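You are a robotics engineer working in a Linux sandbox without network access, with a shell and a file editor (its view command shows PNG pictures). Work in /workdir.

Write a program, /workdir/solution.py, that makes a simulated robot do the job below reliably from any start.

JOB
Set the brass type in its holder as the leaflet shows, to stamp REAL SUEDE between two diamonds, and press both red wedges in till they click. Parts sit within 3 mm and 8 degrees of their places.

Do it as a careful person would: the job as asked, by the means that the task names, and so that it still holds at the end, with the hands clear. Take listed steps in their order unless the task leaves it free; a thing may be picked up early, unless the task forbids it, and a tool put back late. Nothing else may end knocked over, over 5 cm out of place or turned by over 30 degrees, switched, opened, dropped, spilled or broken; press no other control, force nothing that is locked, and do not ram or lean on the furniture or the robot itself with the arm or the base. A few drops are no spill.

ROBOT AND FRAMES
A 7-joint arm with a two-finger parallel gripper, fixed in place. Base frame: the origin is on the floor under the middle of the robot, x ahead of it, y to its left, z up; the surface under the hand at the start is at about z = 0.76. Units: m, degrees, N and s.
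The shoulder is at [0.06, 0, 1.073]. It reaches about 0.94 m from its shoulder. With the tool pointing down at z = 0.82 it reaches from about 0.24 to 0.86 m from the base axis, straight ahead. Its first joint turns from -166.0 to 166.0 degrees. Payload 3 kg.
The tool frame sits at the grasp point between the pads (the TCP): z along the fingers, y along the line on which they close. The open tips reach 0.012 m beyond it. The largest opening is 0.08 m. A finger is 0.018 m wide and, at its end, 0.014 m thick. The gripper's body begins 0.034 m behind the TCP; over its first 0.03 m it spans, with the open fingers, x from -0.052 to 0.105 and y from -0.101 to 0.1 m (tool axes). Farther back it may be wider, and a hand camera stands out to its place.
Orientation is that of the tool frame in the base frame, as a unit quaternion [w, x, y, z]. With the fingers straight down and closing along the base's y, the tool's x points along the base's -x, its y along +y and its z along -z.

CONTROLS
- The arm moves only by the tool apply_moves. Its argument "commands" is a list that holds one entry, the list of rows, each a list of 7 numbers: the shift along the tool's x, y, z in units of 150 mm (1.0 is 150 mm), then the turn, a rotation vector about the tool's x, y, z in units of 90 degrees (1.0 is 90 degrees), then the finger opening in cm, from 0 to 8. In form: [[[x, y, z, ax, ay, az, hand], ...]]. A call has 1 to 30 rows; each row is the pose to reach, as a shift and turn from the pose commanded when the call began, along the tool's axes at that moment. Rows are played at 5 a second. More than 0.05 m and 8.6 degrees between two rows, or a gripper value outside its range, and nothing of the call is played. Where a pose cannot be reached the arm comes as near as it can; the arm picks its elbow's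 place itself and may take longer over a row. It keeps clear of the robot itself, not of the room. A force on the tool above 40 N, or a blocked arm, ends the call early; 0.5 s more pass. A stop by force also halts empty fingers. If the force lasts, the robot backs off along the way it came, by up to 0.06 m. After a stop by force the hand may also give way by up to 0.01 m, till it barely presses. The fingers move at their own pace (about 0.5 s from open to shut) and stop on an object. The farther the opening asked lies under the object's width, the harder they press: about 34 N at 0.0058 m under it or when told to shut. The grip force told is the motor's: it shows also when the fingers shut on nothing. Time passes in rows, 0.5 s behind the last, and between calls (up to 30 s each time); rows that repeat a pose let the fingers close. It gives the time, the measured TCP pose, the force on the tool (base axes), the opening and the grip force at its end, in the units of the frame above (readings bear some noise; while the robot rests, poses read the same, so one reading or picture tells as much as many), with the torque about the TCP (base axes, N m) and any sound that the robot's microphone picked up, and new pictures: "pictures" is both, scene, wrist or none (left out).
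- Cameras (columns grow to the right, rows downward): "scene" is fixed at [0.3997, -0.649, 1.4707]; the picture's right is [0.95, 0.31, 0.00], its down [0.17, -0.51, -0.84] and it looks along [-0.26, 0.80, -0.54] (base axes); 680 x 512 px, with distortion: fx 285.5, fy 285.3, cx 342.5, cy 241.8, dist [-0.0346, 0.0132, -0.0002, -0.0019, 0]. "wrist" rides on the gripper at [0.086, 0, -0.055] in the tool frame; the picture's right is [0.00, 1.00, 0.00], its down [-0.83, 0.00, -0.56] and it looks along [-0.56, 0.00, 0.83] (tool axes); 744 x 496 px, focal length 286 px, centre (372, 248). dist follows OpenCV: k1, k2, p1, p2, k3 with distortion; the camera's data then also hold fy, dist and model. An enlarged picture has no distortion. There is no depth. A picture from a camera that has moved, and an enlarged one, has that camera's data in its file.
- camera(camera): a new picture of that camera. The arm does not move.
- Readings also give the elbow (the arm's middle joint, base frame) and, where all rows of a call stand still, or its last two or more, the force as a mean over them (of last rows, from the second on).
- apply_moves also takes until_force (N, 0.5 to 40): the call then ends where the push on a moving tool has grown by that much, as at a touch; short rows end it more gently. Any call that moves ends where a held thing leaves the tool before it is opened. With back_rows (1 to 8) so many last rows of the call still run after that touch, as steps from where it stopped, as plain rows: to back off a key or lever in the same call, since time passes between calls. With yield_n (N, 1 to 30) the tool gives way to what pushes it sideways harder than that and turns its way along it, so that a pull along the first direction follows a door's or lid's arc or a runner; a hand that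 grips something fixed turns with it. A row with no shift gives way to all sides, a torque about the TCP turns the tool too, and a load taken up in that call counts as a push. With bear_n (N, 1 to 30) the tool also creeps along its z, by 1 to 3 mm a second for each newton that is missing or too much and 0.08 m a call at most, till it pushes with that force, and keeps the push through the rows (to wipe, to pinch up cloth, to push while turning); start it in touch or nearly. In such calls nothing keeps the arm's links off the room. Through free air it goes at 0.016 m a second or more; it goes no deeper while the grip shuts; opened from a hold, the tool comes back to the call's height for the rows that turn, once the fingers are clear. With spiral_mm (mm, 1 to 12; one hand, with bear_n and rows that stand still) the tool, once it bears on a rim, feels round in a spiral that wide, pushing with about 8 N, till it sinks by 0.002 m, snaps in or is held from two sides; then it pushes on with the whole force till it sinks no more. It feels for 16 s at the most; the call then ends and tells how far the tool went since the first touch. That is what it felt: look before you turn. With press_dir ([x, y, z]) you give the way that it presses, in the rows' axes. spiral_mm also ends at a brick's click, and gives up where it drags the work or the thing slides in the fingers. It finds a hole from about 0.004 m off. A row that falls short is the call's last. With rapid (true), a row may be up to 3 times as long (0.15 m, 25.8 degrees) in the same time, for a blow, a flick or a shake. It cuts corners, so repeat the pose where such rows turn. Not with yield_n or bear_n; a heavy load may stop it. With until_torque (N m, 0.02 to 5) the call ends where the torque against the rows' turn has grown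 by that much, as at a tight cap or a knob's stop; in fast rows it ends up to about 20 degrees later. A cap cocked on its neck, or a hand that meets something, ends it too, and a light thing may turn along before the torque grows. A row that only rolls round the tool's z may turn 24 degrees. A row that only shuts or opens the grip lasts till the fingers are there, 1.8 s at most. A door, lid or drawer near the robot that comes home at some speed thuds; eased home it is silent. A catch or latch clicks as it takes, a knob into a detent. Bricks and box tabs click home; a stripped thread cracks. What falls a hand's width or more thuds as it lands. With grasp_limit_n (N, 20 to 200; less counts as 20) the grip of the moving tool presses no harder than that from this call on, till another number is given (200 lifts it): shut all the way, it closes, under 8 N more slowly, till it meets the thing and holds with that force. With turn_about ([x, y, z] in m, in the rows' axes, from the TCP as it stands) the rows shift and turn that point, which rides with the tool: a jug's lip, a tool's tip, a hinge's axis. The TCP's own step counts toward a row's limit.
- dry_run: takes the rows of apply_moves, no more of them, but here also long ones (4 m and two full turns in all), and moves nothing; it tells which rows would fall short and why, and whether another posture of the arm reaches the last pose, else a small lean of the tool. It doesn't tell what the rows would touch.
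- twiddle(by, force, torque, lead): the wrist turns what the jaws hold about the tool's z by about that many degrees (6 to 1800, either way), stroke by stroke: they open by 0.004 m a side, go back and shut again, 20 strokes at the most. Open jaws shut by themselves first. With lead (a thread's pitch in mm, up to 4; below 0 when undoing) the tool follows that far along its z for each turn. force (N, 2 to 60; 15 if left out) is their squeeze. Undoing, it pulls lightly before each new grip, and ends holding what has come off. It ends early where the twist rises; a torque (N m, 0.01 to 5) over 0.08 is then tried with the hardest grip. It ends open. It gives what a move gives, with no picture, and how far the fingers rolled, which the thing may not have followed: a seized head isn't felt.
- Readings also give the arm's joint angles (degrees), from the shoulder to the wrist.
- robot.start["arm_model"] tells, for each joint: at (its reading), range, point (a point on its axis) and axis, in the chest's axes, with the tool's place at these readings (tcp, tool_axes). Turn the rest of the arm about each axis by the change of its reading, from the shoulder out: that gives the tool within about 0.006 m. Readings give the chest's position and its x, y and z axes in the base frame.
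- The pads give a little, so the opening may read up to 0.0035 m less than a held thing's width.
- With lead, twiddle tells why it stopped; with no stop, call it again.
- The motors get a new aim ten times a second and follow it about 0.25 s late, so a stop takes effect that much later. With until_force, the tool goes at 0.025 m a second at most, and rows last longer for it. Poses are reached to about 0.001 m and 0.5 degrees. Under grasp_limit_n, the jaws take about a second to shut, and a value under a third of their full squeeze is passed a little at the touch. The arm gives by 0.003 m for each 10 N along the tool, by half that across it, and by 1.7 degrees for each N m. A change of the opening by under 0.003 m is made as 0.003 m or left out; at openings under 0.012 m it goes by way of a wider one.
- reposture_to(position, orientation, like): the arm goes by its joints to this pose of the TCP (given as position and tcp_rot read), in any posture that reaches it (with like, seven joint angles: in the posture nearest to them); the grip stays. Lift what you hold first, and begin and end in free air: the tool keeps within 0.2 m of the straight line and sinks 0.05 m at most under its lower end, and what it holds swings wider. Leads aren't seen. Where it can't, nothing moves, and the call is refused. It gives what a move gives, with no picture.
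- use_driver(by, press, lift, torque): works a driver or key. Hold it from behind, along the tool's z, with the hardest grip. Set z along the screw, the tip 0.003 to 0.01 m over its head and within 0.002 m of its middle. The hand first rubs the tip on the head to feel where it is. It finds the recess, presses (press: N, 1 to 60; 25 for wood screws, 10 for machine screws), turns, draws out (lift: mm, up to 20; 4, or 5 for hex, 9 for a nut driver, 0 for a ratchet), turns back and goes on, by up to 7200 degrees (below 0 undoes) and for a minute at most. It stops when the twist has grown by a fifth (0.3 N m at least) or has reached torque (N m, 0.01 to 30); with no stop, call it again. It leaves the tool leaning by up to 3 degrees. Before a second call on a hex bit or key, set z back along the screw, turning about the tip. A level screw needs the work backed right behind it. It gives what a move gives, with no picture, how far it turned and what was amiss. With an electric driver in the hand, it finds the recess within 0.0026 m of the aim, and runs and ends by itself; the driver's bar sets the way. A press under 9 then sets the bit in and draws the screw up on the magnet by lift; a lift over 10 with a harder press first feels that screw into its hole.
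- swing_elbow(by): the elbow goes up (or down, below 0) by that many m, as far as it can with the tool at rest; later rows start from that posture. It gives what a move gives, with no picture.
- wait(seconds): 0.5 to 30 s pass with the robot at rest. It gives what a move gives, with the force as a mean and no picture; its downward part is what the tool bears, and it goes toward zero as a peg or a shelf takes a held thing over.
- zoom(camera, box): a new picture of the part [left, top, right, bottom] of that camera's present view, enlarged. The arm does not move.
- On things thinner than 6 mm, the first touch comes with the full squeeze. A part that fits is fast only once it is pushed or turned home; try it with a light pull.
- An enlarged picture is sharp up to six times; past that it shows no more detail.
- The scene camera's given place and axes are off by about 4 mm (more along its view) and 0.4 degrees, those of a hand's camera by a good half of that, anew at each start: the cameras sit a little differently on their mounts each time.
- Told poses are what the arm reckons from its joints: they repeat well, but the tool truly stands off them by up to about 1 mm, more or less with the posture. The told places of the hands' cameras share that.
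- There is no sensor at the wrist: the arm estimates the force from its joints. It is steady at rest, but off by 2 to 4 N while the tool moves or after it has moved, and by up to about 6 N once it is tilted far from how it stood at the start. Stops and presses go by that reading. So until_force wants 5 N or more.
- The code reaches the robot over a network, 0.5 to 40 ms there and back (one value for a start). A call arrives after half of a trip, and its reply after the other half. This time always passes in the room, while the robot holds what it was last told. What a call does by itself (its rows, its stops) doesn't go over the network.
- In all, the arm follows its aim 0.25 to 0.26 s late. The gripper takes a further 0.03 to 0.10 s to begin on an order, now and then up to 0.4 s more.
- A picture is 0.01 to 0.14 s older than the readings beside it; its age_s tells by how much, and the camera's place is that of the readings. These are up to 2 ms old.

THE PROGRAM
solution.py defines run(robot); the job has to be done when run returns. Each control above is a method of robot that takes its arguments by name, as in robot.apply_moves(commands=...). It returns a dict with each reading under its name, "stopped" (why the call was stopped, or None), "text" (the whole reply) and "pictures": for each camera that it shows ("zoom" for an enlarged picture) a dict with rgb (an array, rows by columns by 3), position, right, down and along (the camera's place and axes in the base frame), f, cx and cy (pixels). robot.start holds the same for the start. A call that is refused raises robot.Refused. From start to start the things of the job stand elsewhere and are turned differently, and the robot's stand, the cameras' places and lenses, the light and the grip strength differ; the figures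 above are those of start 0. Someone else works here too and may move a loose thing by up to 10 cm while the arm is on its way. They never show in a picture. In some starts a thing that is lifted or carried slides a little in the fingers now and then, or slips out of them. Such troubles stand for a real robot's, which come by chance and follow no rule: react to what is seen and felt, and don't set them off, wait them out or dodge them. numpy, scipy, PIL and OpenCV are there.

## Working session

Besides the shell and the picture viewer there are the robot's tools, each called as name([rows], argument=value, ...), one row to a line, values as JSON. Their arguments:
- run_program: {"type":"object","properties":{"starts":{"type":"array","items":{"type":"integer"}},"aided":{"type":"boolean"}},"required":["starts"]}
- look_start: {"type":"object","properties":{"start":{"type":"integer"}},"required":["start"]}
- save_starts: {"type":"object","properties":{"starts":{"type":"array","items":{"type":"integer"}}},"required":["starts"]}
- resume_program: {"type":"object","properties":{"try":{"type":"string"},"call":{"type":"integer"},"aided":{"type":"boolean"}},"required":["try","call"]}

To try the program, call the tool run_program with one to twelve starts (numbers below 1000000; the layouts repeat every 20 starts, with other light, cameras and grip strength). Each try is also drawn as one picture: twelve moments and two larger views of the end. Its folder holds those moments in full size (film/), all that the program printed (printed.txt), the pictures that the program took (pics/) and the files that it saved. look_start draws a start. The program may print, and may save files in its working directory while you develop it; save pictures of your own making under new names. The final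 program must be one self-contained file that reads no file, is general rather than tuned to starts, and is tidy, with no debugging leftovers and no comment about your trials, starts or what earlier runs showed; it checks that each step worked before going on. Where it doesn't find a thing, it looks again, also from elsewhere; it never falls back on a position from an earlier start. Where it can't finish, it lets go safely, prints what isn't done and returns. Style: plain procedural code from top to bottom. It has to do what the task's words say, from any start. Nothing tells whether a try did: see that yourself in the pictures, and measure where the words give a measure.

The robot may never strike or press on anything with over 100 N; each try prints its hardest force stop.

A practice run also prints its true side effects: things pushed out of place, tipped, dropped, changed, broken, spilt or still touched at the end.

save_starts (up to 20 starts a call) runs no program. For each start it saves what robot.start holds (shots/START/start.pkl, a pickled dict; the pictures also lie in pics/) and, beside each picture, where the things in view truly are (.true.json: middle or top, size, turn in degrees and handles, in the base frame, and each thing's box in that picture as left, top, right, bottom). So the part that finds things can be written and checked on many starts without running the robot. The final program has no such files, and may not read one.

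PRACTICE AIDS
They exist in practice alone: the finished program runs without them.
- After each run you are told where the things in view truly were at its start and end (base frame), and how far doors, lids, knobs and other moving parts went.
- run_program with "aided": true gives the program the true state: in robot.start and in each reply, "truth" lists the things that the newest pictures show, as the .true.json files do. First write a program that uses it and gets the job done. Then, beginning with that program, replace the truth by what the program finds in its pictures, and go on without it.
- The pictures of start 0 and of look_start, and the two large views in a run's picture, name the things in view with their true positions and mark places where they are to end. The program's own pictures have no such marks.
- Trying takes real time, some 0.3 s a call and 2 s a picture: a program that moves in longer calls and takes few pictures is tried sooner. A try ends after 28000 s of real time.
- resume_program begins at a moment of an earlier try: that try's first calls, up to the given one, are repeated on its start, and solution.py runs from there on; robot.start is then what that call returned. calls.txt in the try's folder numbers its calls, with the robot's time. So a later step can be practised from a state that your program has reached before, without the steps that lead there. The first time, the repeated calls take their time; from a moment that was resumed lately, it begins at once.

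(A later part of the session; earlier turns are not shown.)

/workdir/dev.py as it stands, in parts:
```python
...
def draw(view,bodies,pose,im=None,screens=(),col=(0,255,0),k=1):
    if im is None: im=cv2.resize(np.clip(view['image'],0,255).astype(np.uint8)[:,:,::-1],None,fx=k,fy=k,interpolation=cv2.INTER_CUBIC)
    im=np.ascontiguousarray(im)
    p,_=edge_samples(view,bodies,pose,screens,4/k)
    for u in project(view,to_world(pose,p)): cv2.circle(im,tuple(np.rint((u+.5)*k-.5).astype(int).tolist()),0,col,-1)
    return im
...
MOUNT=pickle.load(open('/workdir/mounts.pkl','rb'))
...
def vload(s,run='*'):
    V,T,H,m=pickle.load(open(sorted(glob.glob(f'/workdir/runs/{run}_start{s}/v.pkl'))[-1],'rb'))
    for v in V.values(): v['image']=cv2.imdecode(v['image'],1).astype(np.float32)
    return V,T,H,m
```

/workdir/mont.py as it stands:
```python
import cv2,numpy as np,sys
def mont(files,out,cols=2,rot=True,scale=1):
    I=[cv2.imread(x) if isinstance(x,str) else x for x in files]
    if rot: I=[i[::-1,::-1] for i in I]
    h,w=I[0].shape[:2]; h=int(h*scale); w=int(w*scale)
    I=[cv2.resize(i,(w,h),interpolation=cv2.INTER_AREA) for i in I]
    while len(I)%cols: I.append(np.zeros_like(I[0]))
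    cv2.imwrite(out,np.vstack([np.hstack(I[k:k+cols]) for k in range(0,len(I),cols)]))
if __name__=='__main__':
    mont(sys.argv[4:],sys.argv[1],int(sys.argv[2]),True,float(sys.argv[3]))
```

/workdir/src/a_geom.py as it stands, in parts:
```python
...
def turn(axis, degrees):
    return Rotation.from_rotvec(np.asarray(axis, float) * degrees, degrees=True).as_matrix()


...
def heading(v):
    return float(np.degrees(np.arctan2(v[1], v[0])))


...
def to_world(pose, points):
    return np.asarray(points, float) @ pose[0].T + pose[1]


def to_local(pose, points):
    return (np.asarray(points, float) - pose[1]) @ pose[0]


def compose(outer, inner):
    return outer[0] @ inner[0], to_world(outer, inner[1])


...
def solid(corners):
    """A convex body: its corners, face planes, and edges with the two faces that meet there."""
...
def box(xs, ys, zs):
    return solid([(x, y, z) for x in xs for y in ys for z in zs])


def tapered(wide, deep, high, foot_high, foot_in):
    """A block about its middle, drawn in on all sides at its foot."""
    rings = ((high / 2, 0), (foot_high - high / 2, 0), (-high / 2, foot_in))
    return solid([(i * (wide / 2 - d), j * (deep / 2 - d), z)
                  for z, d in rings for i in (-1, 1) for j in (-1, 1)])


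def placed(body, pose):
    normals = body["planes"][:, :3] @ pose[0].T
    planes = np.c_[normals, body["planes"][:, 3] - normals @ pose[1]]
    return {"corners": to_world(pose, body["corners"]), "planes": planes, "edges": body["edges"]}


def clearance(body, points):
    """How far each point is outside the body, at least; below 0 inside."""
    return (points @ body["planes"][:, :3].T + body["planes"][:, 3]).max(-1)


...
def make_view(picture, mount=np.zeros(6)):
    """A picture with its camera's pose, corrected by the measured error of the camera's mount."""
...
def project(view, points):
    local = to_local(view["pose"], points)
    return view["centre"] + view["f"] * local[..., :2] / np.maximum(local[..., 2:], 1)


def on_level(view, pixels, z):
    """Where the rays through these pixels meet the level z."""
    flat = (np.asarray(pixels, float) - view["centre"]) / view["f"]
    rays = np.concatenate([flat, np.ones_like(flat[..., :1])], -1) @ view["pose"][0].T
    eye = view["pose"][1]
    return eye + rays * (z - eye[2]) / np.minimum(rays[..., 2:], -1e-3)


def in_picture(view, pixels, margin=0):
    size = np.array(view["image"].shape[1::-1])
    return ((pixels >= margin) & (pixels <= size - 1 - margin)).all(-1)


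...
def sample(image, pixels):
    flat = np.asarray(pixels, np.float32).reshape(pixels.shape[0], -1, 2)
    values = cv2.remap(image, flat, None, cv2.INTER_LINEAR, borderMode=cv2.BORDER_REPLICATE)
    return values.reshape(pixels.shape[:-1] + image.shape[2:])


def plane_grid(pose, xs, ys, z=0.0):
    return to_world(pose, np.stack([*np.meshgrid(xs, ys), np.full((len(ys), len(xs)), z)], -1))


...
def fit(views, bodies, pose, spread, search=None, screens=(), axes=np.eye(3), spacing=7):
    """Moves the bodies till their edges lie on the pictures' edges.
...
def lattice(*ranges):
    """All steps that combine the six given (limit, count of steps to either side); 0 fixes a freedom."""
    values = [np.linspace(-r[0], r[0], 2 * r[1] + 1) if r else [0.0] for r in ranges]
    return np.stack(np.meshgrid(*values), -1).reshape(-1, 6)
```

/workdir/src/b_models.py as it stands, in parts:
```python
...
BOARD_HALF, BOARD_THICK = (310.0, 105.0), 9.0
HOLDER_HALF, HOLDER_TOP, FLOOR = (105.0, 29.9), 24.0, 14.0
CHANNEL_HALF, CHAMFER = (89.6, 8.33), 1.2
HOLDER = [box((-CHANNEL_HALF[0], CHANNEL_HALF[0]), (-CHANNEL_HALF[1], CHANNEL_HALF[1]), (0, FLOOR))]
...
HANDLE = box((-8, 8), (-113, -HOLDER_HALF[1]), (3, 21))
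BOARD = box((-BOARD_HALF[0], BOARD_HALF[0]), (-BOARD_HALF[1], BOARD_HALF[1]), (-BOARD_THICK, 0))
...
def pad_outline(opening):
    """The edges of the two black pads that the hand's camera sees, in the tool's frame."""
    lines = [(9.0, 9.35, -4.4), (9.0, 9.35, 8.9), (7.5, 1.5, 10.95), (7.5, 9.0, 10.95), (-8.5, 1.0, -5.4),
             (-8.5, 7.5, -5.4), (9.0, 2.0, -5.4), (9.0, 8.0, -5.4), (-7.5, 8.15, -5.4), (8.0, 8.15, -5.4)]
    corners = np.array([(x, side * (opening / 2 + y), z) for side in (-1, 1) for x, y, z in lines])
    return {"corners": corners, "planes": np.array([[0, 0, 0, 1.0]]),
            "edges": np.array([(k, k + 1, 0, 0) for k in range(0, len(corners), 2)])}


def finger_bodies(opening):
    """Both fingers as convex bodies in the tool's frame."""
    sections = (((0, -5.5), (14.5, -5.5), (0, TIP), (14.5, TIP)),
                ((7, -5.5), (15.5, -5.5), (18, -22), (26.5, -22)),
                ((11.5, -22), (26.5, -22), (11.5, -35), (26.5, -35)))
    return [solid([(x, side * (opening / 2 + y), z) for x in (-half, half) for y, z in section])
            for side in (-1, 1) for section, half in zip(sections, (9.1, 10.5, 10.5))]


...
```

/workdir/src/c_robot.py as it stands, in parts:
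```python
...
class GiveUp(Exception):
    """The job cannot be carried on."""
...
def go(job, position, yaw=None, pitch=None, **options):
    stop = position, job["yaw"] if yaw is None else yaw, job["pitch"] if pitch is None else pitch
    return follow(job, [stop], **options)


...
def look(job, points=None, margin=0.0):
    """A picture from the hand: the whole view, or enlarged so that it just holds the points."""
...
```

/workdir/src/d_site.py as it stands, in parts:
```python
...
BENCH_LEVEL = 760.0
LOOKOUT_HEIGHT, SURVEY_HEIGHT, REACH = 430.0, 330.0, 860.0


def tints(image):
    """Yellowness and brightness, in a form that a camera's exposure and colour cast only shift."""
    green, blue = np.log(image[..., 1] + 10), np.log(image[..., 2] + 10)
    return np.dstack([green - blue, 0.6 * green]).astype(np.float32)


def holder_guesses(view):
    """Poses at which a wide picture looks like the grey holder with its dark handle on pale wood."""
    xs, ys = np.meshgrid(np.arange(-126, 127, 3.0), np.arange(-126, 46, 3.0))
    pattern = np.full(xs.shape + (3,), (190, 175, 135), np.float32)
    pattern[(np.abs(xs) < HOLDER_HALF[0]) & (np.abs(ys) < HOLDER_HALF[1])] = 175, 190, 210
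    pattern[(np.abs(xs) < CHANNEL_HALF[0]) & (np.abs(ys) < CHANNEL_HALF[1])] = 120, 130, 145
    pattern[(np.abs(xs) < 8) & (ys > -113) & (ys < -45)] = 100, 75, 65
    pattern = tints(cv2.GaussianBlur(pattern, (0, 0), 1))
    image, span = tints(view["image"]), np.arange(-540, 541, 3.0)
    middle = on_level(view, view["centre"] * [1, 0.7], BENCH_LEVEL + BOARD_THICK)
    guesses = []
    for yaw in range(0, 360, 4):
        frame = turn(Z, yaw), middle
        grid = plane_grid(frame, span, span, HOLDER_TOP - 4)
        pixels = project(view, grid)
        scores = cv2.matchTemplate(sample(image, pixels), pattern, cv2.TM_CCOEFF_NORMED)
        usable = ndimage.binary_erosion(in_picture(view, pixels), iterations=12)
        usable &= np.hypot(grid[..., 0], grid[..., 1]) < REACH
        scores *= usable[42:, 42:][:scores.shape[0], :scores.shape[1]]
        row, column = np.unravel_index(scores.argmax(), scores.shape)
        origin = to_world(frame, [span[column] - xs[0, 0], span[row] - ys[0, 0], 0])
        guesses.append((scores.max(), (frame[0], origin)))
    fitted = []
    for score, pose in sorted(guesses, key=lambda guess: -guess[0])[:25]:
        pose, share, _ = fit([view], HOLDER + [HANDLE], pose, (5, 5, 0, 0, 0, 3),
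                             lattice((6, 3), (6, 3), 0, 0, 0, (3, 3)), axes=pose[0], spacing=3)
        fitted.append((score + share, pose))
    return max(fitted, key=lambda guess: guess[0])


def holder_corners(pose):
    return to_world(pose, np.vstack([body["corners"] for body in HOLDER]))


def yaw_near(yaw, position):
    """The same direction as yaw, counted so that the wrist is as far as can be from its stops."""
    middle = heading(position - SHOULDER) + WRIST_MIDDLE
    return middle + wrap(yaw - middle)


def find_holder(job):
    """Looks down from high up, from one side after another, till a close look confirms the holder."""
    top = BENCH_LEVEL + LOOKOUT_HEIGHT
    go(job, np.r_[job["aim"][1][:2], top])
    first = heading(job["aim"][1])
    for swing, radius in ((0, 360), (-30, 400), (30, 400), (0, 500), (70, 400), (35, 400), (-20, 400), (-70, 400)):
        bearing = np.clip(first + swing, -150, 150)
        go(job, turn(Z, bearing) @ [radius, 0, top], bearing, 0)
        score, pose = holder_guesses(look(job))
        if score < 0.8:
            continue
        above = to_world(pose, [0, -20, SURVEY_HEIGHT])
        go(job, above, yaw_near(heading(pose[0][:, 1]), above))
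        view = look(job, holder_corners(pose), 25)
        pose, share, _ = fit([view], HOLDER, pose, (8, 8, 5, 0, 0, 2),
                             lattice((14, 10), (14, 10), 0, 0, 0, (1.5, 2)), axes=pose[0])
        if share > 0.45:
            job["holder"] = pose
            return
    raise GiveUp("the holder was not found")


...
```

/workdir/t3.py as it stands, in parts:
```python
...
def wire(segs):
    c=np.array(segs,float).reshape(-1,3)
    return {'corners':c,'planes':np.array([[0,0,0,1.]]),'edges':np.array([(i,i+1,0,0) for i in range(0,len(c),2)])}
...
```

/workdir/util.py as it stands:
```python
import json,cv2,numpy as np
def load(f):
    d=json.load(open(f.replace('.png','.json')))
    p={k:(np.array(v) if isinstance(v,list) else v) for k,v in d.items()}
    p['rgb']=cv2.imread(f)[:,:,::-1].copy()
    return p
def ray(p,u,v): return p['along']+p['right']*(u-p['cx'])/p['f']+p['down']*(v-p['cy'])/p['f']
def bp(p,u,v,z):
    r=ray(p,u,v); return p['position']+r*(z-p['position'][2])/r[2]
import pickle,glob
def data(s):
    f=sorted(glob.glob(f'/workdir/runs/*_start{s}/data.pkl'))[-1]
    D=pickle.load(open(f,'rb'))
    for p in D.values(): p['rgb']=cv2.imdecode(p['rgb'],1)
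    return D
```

View /tmp/a.png

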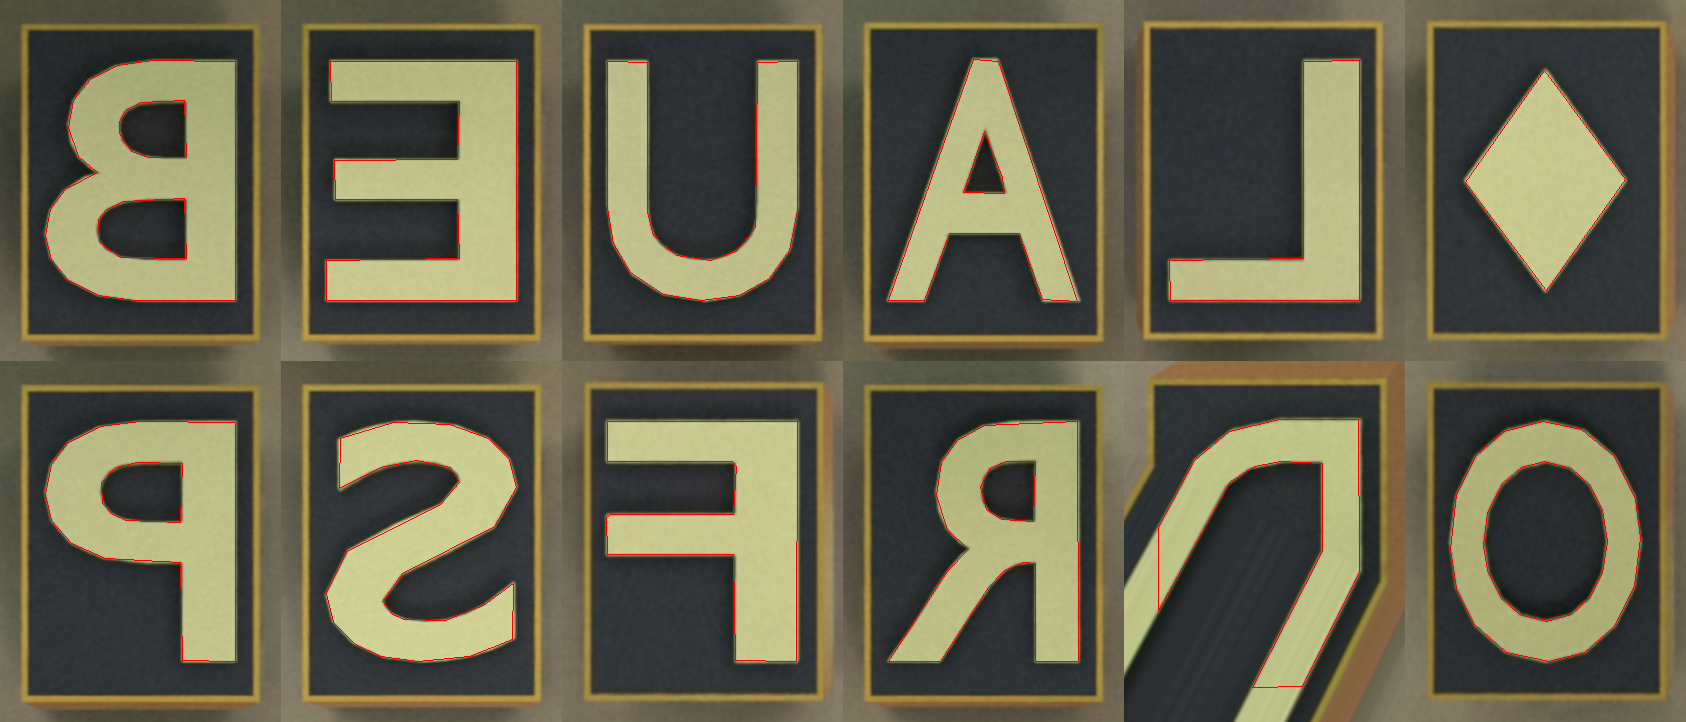

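```bash
cd /workdir && python3 - <<'EOF'
import pickle,numpy as np
G=pickle.load(open('glyphs.pkl','rb'))
print(np.round(G['d'][0]*10).astype(int).tolist())
for k in sorted(G):
    print(k.upper(),' | '.join(' '.join(f'{int(round(x*10))},{int(round(y*10))}' for x,y in p) for p in sorted(G[k],key=lambda p:-np.ptp(p[:,1]))))
EOF
cat > t13.py <<'EOF'
from dev import *
I=[]
for s in(20,21,24,25,31,36):
    D=data(s); m,H=MOUNT[s]
    v=make_view(D['surv1'],m)
    wood=np.median(sample(v['image'],project(v,plane_grid(H,np.arange(-200,200,5.),np.arange(-130,-40,5.)))).reshape(-1,3),0)
    for n in('surv0','surv2'):
        v=make_view(D[n],m)
        r,g,b=np.moveaxis(np.log((v['image']+8)/(wood+8)),-1,0)
        im=v['image'].copy()*.5
        brass=(g-b>.3)&(r-b>.35); red=(r-g>.4)&(g-b<=.3)
        k=np.ones((7,7),np.uint8); hi=cv2.dilate(g,k); lo=cv2.erode(g,k)
        face=(hi-lo>.6)&(lo<-.45)&(hi>-.1)
        im[face]=(0,200,255); im[brass]=(255,255,0); im[red]=(255,0,0)
        I.append(im.astype(np.uint8)[:,:,::-1])
    print(s,wood)
mont(I,'/tmp/a.png',3,False,.75)
EOF
python3 t13.py
```

```text
[[47, 61], [7, 61], [-18, 55], [-35, 40], [-53, 7], [-53, -35], [-17, 30], [-5, 37], [8, 40], [29, 39], [29, -5], [-6, -73], [19, -73], [47, -16]]
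A -5,60 -48,-60 -30,-60 -17,-27 18,-27 29,-60 47,-61 7,59 | 0,24 9,1 10,-7 -10,-6
B -25,50 -34,40 -36,26 -31,12 -22,4 -38,-5 -45,-15 -48,-28 -45,-40 -37,-50 -21,-58 -3,-60 47,-60 47,59 6,60 -12,57 | -21,-20 -17,-15 -9,-11 22,-9 23,-39 -10,-39 -21,-31 | -8,35 0,39 22,40 23,11 4,11 -5,14 -11,23 -11,29
D 47,61 7,61 -18,55 -35,40 -53,7 -53,-35 -17,30 -5,37 8,40 29,39 29,-5 -6,-73 19,-73 47,-16
DIAMOND -1,55 -40,-1 0,-55 40,0
E -46,59 -45,39 19,39 18,10 -44,10 -43,-10 18,-10 19,-39 -48,-40 -48,-60 47,-60 47,59
F -48,60 -48,40 15,40 17,37 15,13 -46,13 -48,12 -48,-7 15,-7 16,-60 47,-60 47,60
L 47,60 19,59 19,-39 -48,-40 -47,-60 47,-60
O -2,60 -21,55 -35,43 -45,23 -48,-4 -45,-24 -36,-42 -20,-56 2,-60 19,-56 34,-43 44,-23 47,2 45,21 34,42 18,56 | -1,40 13,36 22,28 28,16 31,0 28,-16 22,-28 13,-37 0,-40 -13,-37 -23,-28 -29,-15 -31,-2 -29,14 -22,29 -12,37
P -36,49 -45,38 -48,23 -45,10 -35,-1 -18,-9 20,-11 21,-60 47,-60 47,59 -1,60 -20,57 | 21,39 20,9 -7,10 -14,13 -19,19 -20,29 -13,37 -2,39
R 47,60 0,58 -13,50 -21,39 -24,23 -18,6 -8,-4 -18,-15 -48,-60 -22,-60 2,-23 10,-15 20,-11 26,-11 26,-60 47,-60 | 3,36 11,40 26,40 25,10 9,11 1,16 -2,27
S -41,51 -41,26 -21,37 -3,40 14,37 19,29 9,18 -37,-5 -48,-26 -44,-41 -33,-52 -20,-58 -2,-60 24,-58 45,-49 46,-21 31,-32 12,-40 -9,-39 -15,-37 -20,-30 -10,-16 36,7 47,27 44,41 33,51 14,58 -14,59
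U -48,59 -48,-14 -45,-32 -36,-46 -20,-57 -1,-60 18,-58 33,-49 43,-35 47,-15 47,59 27,59 26,-24 17,-36 4,-40 -13,-38 -25,-28 -28,-16 -28,59
20 [197.94 143.03  99.61]
21 [254.53 254.5  233.3 ]
24 [127.54 118.28  96.63]
25 [182.78 173.64 144.47]
31 [126.27 121.83  99.75]
36 [157.93 147.69 115.97]
```

View /tmp/a.png

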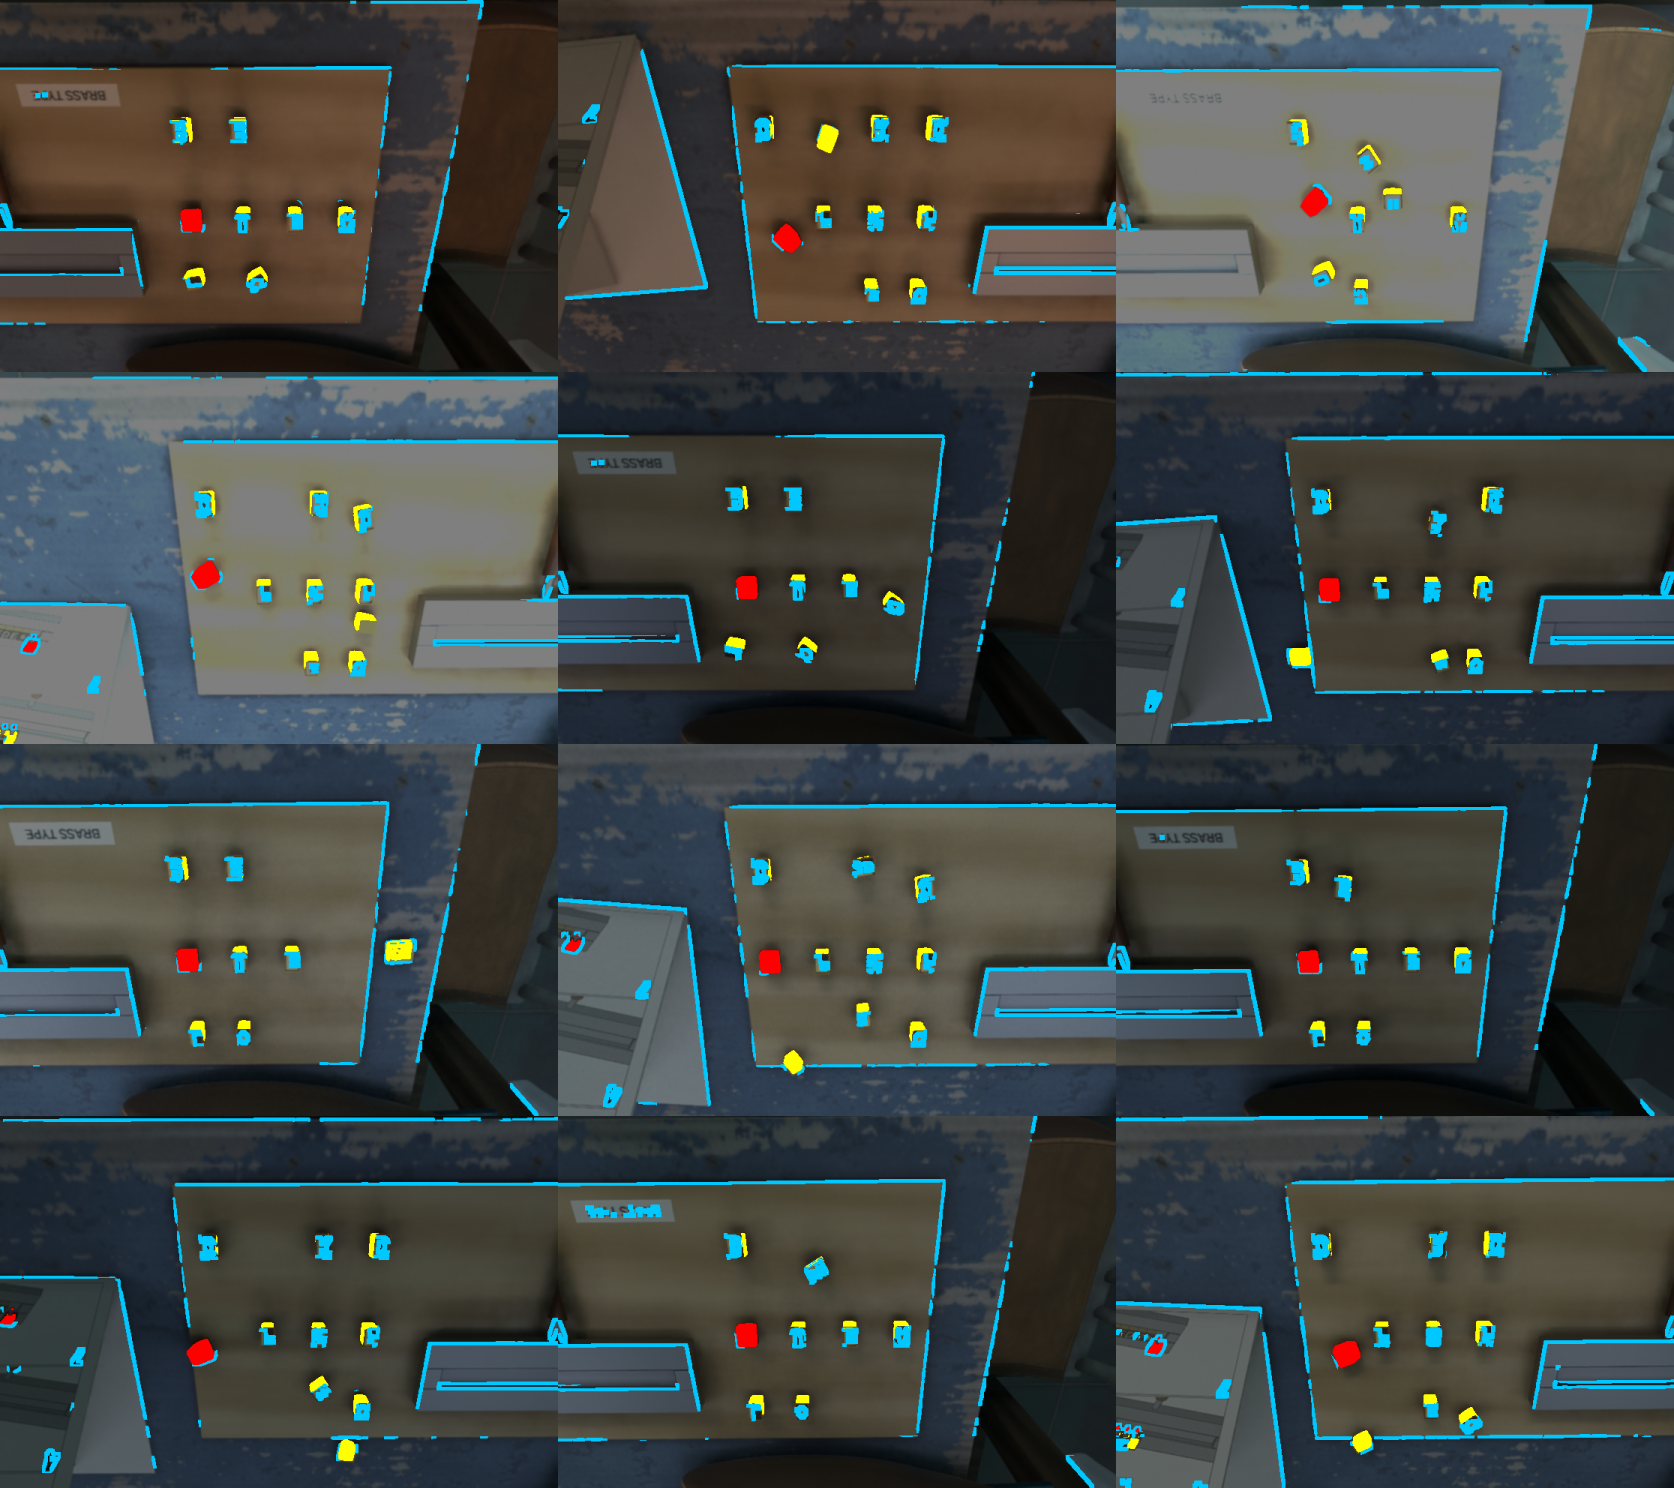

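```bash
cd /workdir && python3 - <<'EOF'
s=open('src/b_models.py').read()
old=s[s.index('SIZES = '):s.index('TIP = ')]
new='''LEAFLET_WIDE, LEAFLET_HIGH = 420.0, 265.0

# Outlines of the mirrored letters as seen from above, in tenths of a mm; a bar begins a hole.
GLYPHS = {
    "diamond": "0,55 -40,0 0,-55 40,0",
    "A": "-6,60 -48,-60 -30,-60 -18,-27 18,-27 30,-60 48,-60 6,60 | 0,25 10,-7 -10,-7",
    "B": "-25,50 -34,40 -36,26 -31,12 -22,4 -38,-5 -45,-15 -48,-28 -45,-40 -37,-50 -21,-58 -3,-60 48,-60 48,60 "
         "6,60 -12,57 | -21,-20 -9,-11 23,-9 23,-39 -10,-39 -21,-31 | -8,35 0,39 23,40 23,11 4,11 -5,14 -11,26",
    "D": "48,60 7,60 -18,55 -35,40 -45,21 -48,0 -45,-21 -35,-40 -18,-55 7,-60 48,-60 | "
         "29,39 8,39 -5,36 -17,29 -25,16 -28,0 -25,-16 -17,-29 -5,-36 8,-39 29,-39",
    "E": "-46,60 -46,39 19,39 19,10 -44,10 -44,-10 19,-10 19,-40 -48,-40 -48,-60 48,-60 48,60",
    "F": "-48,60 -48,40 16,40 16,13 -48,13 -48,-7 16,-7 16,-60 48,-60 48,60",
    "L": "48,60 19,60 19,-40 -48,-40 -48,-60 48,-60",
    "O": "0,60 -19,56 -35,43 -45,23 -48,0 -45,-23 -35,-43 -19,-56 0,-60 19,-56 35,-43 45,-23 48,0 45,23 35,43 "
         "19,56 | 0,40 13,37 25,24 31,0 25,-24 13,-37 0,-40 -13,-37 -25,-24 -31,0 -25,24 -13,37",
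    "P": "-36,49 -45,38 -48,23 -45,10 -35,-1 -18,-9 21,-11 21,-60 48,-60 48,60 -1,60 -20,57 | "
         "21,39 21,9 -7,10 -19,19 -20,29 -13,37 -2,39",
    "R": "48,60 0,59 -13,50 -21,39 -24,23 -18,6 -8,-4 -18,-15 -48,-60 -22,-60 2,-23 10,-15 26,-11 26,-60 48,-60 | "
         "3,36 11,40 26,40 26,10 9,11 1,16 -2,27",
    "S": "-41,51 -41,26 -21,37 -3,40 14,37 19,29 9,18 -37,-5 -48,-26 -44,-41 -33,-52 -20,-58 -2,-60 24,-58 46,-49 "
         "46,-21 31,-32 12,-40 -9,-39 -20,-30 -10,-16 36,7 48,27 44,41 33,51 14,59 -14,59",
    "U": "-48,60 -48,-14 -45,-32 -35,-47 -19,-57 0,-60 19,-57 35,-47 45,-32 48,-14 48,60 28,60 28,-16 25,-28 "
         "15,-37 0,-40 -15,-37 -25,-28 -28,-16 -28,60"}
OUTLINES = {name: [np.array([point.split(",") for point in loop.split()], float) / 10 for loop in text.split("|")]
            for name, text in GLYPHS.items()}
FACE = 12.2

# A piece's frame is at its middle, z toward its face; "type" is a piece of type that has not been read.
SIZES = {"spacer": np.array([12, 16, 19.0]), "wedge": np.array([16, 16, 20.4]), "type": np.array([12, 16, 22.0])}
SHAPES = {"spacer": [tapered(*SIZES["spacer"], 1.2, 1.2)], "wedge": [tapered(*SIZES["wedge"], 7.0, 2.0)],
          "type": [tapered(*SIZES["type"], 1.2, 1.2), box((-5.7, 5.7), (-7.7, 7.7), (10.99, 11.06))]}
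for name, loops in OUTLINES.items():
    SIZES[name] = SIZES["type"]
    SHAPES[name] = SHAPES["type"] + [wire([(*end, FACE) for loop in loops
                                           for k in range(len(loop)) for end in (loop[k - 1], loop[k])])]

'''
s=s.replace(old,new)
old=s[s.index('    corners = np.array([(x, side * (opening / 2 + y), z) for side in (-1, 1) for x, y, z in lines])'):s.index('def finger_bodies')]
s=s.replace(old,'    return wire([(x, side * (opening / 2 + y), z) for side in (-1, 1) for x, y, z in lines])\n\n\n')
open('src/b_models.py','w').write(s)
s=open('src/a_geom.py').read()
s=s.replace('def placed(body, pose):','''def wire(ends):
    """Bare edges, each from one of the points to the next, that hide nothing."""
    return {"corners": np.array(ends, float), "planes": np.array([[0, 0, 0, 1.0]]),
            "edges": np.array([(k, k + 1, 0, 0) for k in range(0, len(ends), 2)])}


def placed(body, pose):''')
open('src/a_geom.py','w').write(s)

s=open('src/d_site.py').read()
old=s[s.index('def holder_guesses'):s.index('def holder_corners')]
new='''def best_match(view, xs, ys, patches, bodies, height):
    """The pose at which a wide picture looks most like a thing, and how much so.

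    The thing is given as coloured patches (xs, ys, colour) at a height over the board, and as bodies.
    """
    xs, ys = np.arange(*xs, 3.0), np.arange(*ys, 3.0)
    pattern = np.zeros((len(ys), len(xs), 3), np.float32)
    for (left, right), (near, far), colour in patches:
        pattern[np.ix_((ys > near) & (ys < far), (xs > left) & (xs < right))] = colour
    pattern = tints(cv2.GaussianBlur(pattern, (0, 0), 1))
    image, span = tints(view["image"]), np.arange(-540, 541, 3.0)
    middle = on_level(view, view["centre"] * [1, 0.7], BENCH_LEVEL + BOARD_THICK)
    guesses = []
    for yaw in range(0, 360, 4):
        frame = turn(Z, yaw), middle
        grid = plane_grid(frame, span, span, height)
        pixels = project(view, grid)
        scores = cv2.matchTemplate(sample(image, pixels), pattern, cv2.TM_CCOEFF_NORMED)
        usable = ndimage.binary_erosion(in_picture(view, pixels), iterations=12)
        usable &= np.hypot(grid[..., 0], grid[..., 1]) < REACH
        scores *= usable[(ys < 0).sum():, (xs < 0).sum():][:scores.shape[0], :scores.shape[1]]
        row, column = np.unravel_index(scores.argmax(), scores.shape)
        guesses.append((scores.max(), (frame[0], to_world(frame, [span[column] - xs[0], span[row] - ys[0], 0]))))
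    fitted = []
    for score, pose in sorted(guesses, key=lambda guess: -guess[0])[:25]:
        pose, share, _ = fit([view], bodies, pose, (5, 5, 0, 0, 0, 3),
                             lattice((6, 3), (6, 3), 0, 0, 0, (2, 4)), axes=pose[0], spacing=3)
        fitted.append((pose, score + share))
    return max(fitted, key=lambda guess: guess[1])


def about(half):
    return [(-h, h) for h in half]


'''
s=s.replace(old,new)
s=s.replace('''        score, pose = holder_guesses(look(job))
''','''        pose, score = best_match(look(job), (-126, 127), (-126, 46), patches, HOLDER + [HANDLE], HOLDER_TOP - 4)
''')
s=s.replace('''    top = BENCH_LEVEL + LOOKOUT_HEIGHT
''','''    patches = [(*about((999, 999)), WOOD), (*about(HOLDER_HALF), (175, 190, 210)),
               (*about(CHANNEL_HALF), (120, 130, 145)), ((-8, 8), (-113, -45), (100, 75, 65))]
    top = BENCH_LEVEL + LOOKOUT_HEIGHT
''')
s=s.replace('LOOKOUT_HEIGHT, SURVEY_HEIGHT, REACH = 430.0, 330.0, 860.0','''LOOKOUT_HEIGHT, SURVEY_HEIGHT, REACH = 430.0, 330.0, 860.0
WOOD = 190, 175, 135
CELL, ROOM_LOW, ROOM_HIGH = 4.0, np.array([-600, -360, -12.0]), np.array([600, 360, 300.0])''')
s+='''

def find_board(job):
    """Finds the board under the holder, and its colour in this light."""
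    holder = job["holder"]
    go(job, to_world(holder, [0, -60, SURVEY_HEIGHT]), yaw_near(heading(holder[0][:, 1]), holder[1]))
    view = look(job)
    patches = [(*about((999, 999)), (120, 140, 175)), (*about(BOARD_HALF), WOOD)]
    axes, origin = best_match(view, (-330, 331), (-126, 127), patches, [BOARD], 0)[0]
    axes = axes if axes[:, 0] @ holder[0][:, 0] > 0 else turn(Z, 180) @ axes
    board, share, _ = fit([view], [BOARD], (axes, np.r_[origin[:2], holder[1][2]]), (3, 3, 0, 0, 0, 1),
                          lattice((3, 3), (3, 3), 0, 0, 0, 0), [placed(body, holder) for body in HOLDER], axes)
    if share < 0.25:
        raise GiveUp("the board was not found")
    job["board"] = board
    grid = plane_grid(board, np.arange(-280, 280, 5.0), np.arange(-90, 20, 5.0))
    job["wood"] = np.median(sample(view["image"], project(view, grid)), axis=(0, 1))


def stereo_heights(board, view, partner, ground):
    """How high over the board the surface is that the view shows in front of each of the ground points."""
    eye, other = to_local(board, [view["pose"][1], partner["pose"][1]])
    frame = compose(board, (turn(Z, heading(other - eye)), eye * [1, 1, 0]))
    grain, span = 1.5, np.arange(-540, 541, 1.5)
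    grid = plane_grid(frame, span, span)
    pair = [sample(v["image"], project(v, grid)).astype(np.uint8) for v in (view, partner)]
    matcher = cv2.StereoSGBM_create(-16, 96, 5, P1=600, P2=3600, disp12MaxDiff=1, uniquenessRatio=8,
                                    speckleWindowSize=100, speckleRange=1)
    shift = matcher.compute(*pair) / 16
    heights = np.where(shift > -15, eye[2] * shift / (shift + np.linalg.norm(other - eye) / grain), np.nan)
    at = (to_local(frame, ground) - span[0]) / grain
    return ndimage.map_coordinates(heights, [at[..., 1], at[..., 0]], order=0, cval=np.nan)


def surface_points(board, view, partners):
    """Points, in the board's frame, on whose height two pairs of pictures with crossed baselines agree."""
    wide, high = view["image"].shape[1::-1]
    pixels = np.stack(np.meshgrid(np.arange(8, wide - 8, 1.5), np.arange(4, 0.78 * high, 1.5)), -1)
    ground = on_level(view, pixels, board[1][2])
    first, second = (stereo_heights(board, view, partner, ground) for partner in partners)
    sure = np.abs(first - second) < 10
    eye, ground = to_local(board, view["pose"][1]), to_local(board, ground[sure])
    return ground + (first + second)[sure, None] / 2 / eye[2] * (eye - ground)


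def leaflet_body(points):
    """The tent of the leaflet, completed from the points on its front panel."""
    panel = points[(points[:, 2] > 110) & (points[:, 2] < 215)]
    for limit in (40, 15, 6, 4):
        if len(panel) < 300:
            return []
        rows = np.c_[panel[:, :2], np.ones(len(panel))]
        plane = np.linalg.lstsq(rows, panel[:, 2], rcond=None)[0]
        slope = np.linalg.norm(plane[:2])
        panel = panel[np.abs(rows @ plane - panel[:, 2]) < limit * np.hypot(1, slope)]
    if slope < 1:
        return []
    axes = turn(Z, heading(plane) - 90)
    ends = np.percentile(panel @ axes[:, 0], [0.5, 99.5])
    near = ends[np.abs(ends).argmin()]
    front, ridge = (np.array([-BOARD_THICK, LEAFLET_HIGH - BOARD_THICK]) - plane[2]) / slope
    section = (front, -BOARD_THICK), (ridge, LEAFLET_HIGH - BOARD_THICK), (2 * ridge - front, -BOARD_THICK)
    return [solid([axes @ (x, y, z) for x in (near, near + np.sign(near) * LEAFLET_WIDE) for y, z in section])]


def map_obstacles(job, points):
    """Tabulates, in the board's frame, the distance to all that stands up around the board."""
    shape = ((ROOM_HIGH - ROOM_LOW) / CELL).astype(int)
    cells = np.rint((points - ROOM_LOW) / CELL).astype(int)
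    beside = (np.abs(points[:, :2]) > np.add(BOARD_HALF, 8)).any(1)
    keep = ((cells >= 0) & (cells < shape)).all(1) & (points[:, 2] > 26) & beside
    tops = np.full(shape[:2], -1)
    np.maximum.at(tops, tuple(cells[keep, :2].T), cells[keep, 2])
    tops = ndimage.median_filter(ndimage.grey_closing(tops, 5), 3)
    filled = np.arange(shape[2]) <= tops[..., None]
    leaflet = leaflet_body(points[keep])
    centres = np.moveaxis(np.indices(shape, np.float32), 0, -1) * CELL + ROOM_LOW.astype(np.float32)
    for body in leaflet:
        filled |= np.array([clearance(body, sheet) < CELL / 2 for sheet in centres])
    filled[0, 0, 0] = True
    job["distances"] = ndimage.distance_transform_edt(~filled, CELL).astype(np.float32)
    job["leaflet"] = [placed(body, job["board"]) for body in leaflet]


def scan_room(job):
    """Takes stereo pictures along the board, from above everything, and maps the obstacles."""
    board, points = job["board"], []
    for x in (0, -250, 250):
        views = []
        for dx, dy in ((0, -50), (0, 0), (50, 0)):
            place = to_world(board, [x + dx, dy - 10, SURVEY_HEIGHT])
            go(job, place, yaw_near(heading(board[0][:, 1]), place))
            views.append(look(job))
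        points.append(surface_points(board, views[1], views[::2]))
    map_obstacles(job, np.vstack(points))
'''
open('src/d_site.py','w').write(s)
EOF
cat > t14.py <<'EOF'
from dev import *
I=[]
for s in(21,24,25,34):
    V,T,H,m=vload(s); t=time.time()
    patches = [(*about((999, 999)), (120, 140, 175)), (*about(BOARD_HALF), WOOD)]
    view=V['r1']
    (axes,origin),sc=best_match(view, (-330, 331), (-126, 127), patches, [BOARD], 0)
    axes = axes if axes[:, 0] @ H[0][:, 0] > 0 else turn(Z, 180) @ axes
    B, share, _ = fit([view], [BOARD], (axes, np.r_[origin[:2], H[1][2]]), (3, 3, 0, 0, 0, 1),lattice((3, 3), (3, 3), 0, 0, 0, 0), [placed(body, H) for body in HOLDER], axes)
    print(s,sc,share,to_local(H,B[1]),heading(B[0][:,0]),time.time()-t)
    P=np.vstack([surface_points(B,V[f'r{i}'],[V[f'x{i}'],V[f'y{i}']]) for i in range(3)])
    job={'board':B}; map_obstacles(job,P); print(time.time()-t,to_local(H,job['leaflet'][0]['corners'][:3]).ravel())
    hm=(job['distances']==0).sum(2).T[::-1]*4
    I.append(draw(V['r2'],job['leaflet'],(np.eye(3),np.zeros(3)),im=draw(V['r2'],[BOARD],B)))
    I.append(cv2.resize(cv2.applyColorMap(np.clip(hm,0,255).astype(np.uint8),cv2.COLORMAP_TURBO),(744,496)))
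mont(I,'/tmp/a.png',4,False,.6)
EOF
python3 t14.py
```

```text
21 1.4979382 0.9351293111332735 [ -1.21 -34.99   0.  ] -44.848596291618485 1.7048618793487549
3.104501485824585 [364.02 -23.75  -9.   364.83 135.12 256.   365.65 293.98  -9.  ]
24 1.5336862 0.9424767566314828 [ -0.19 -35.12  -0.  ] -44.834354073646544 1.5406627655029297
2.9799370765686035 [375.01 -90.63  -9.   365.41  61.53 256.   355.8  213.69  -9.  ]
25 1.5834825 0.9543622995921596 [ -1.05 -34.42   0.  ] -44.67957676673898 1.6423063278198242
3.033153772354126 [350.55 -70.99  -9.   361.7   73.98 256.   372.86 218.94  -9.  ]
34 1.5638623 0.9311206264706757 [ -0.06 -35.09   0.  ] -45.04239448904158 1.6980807781219482
3.1353447437286377 [340.23 -99.55  -9.   358.49  60.06 256.   376.76 219.66  -9.  ]
```

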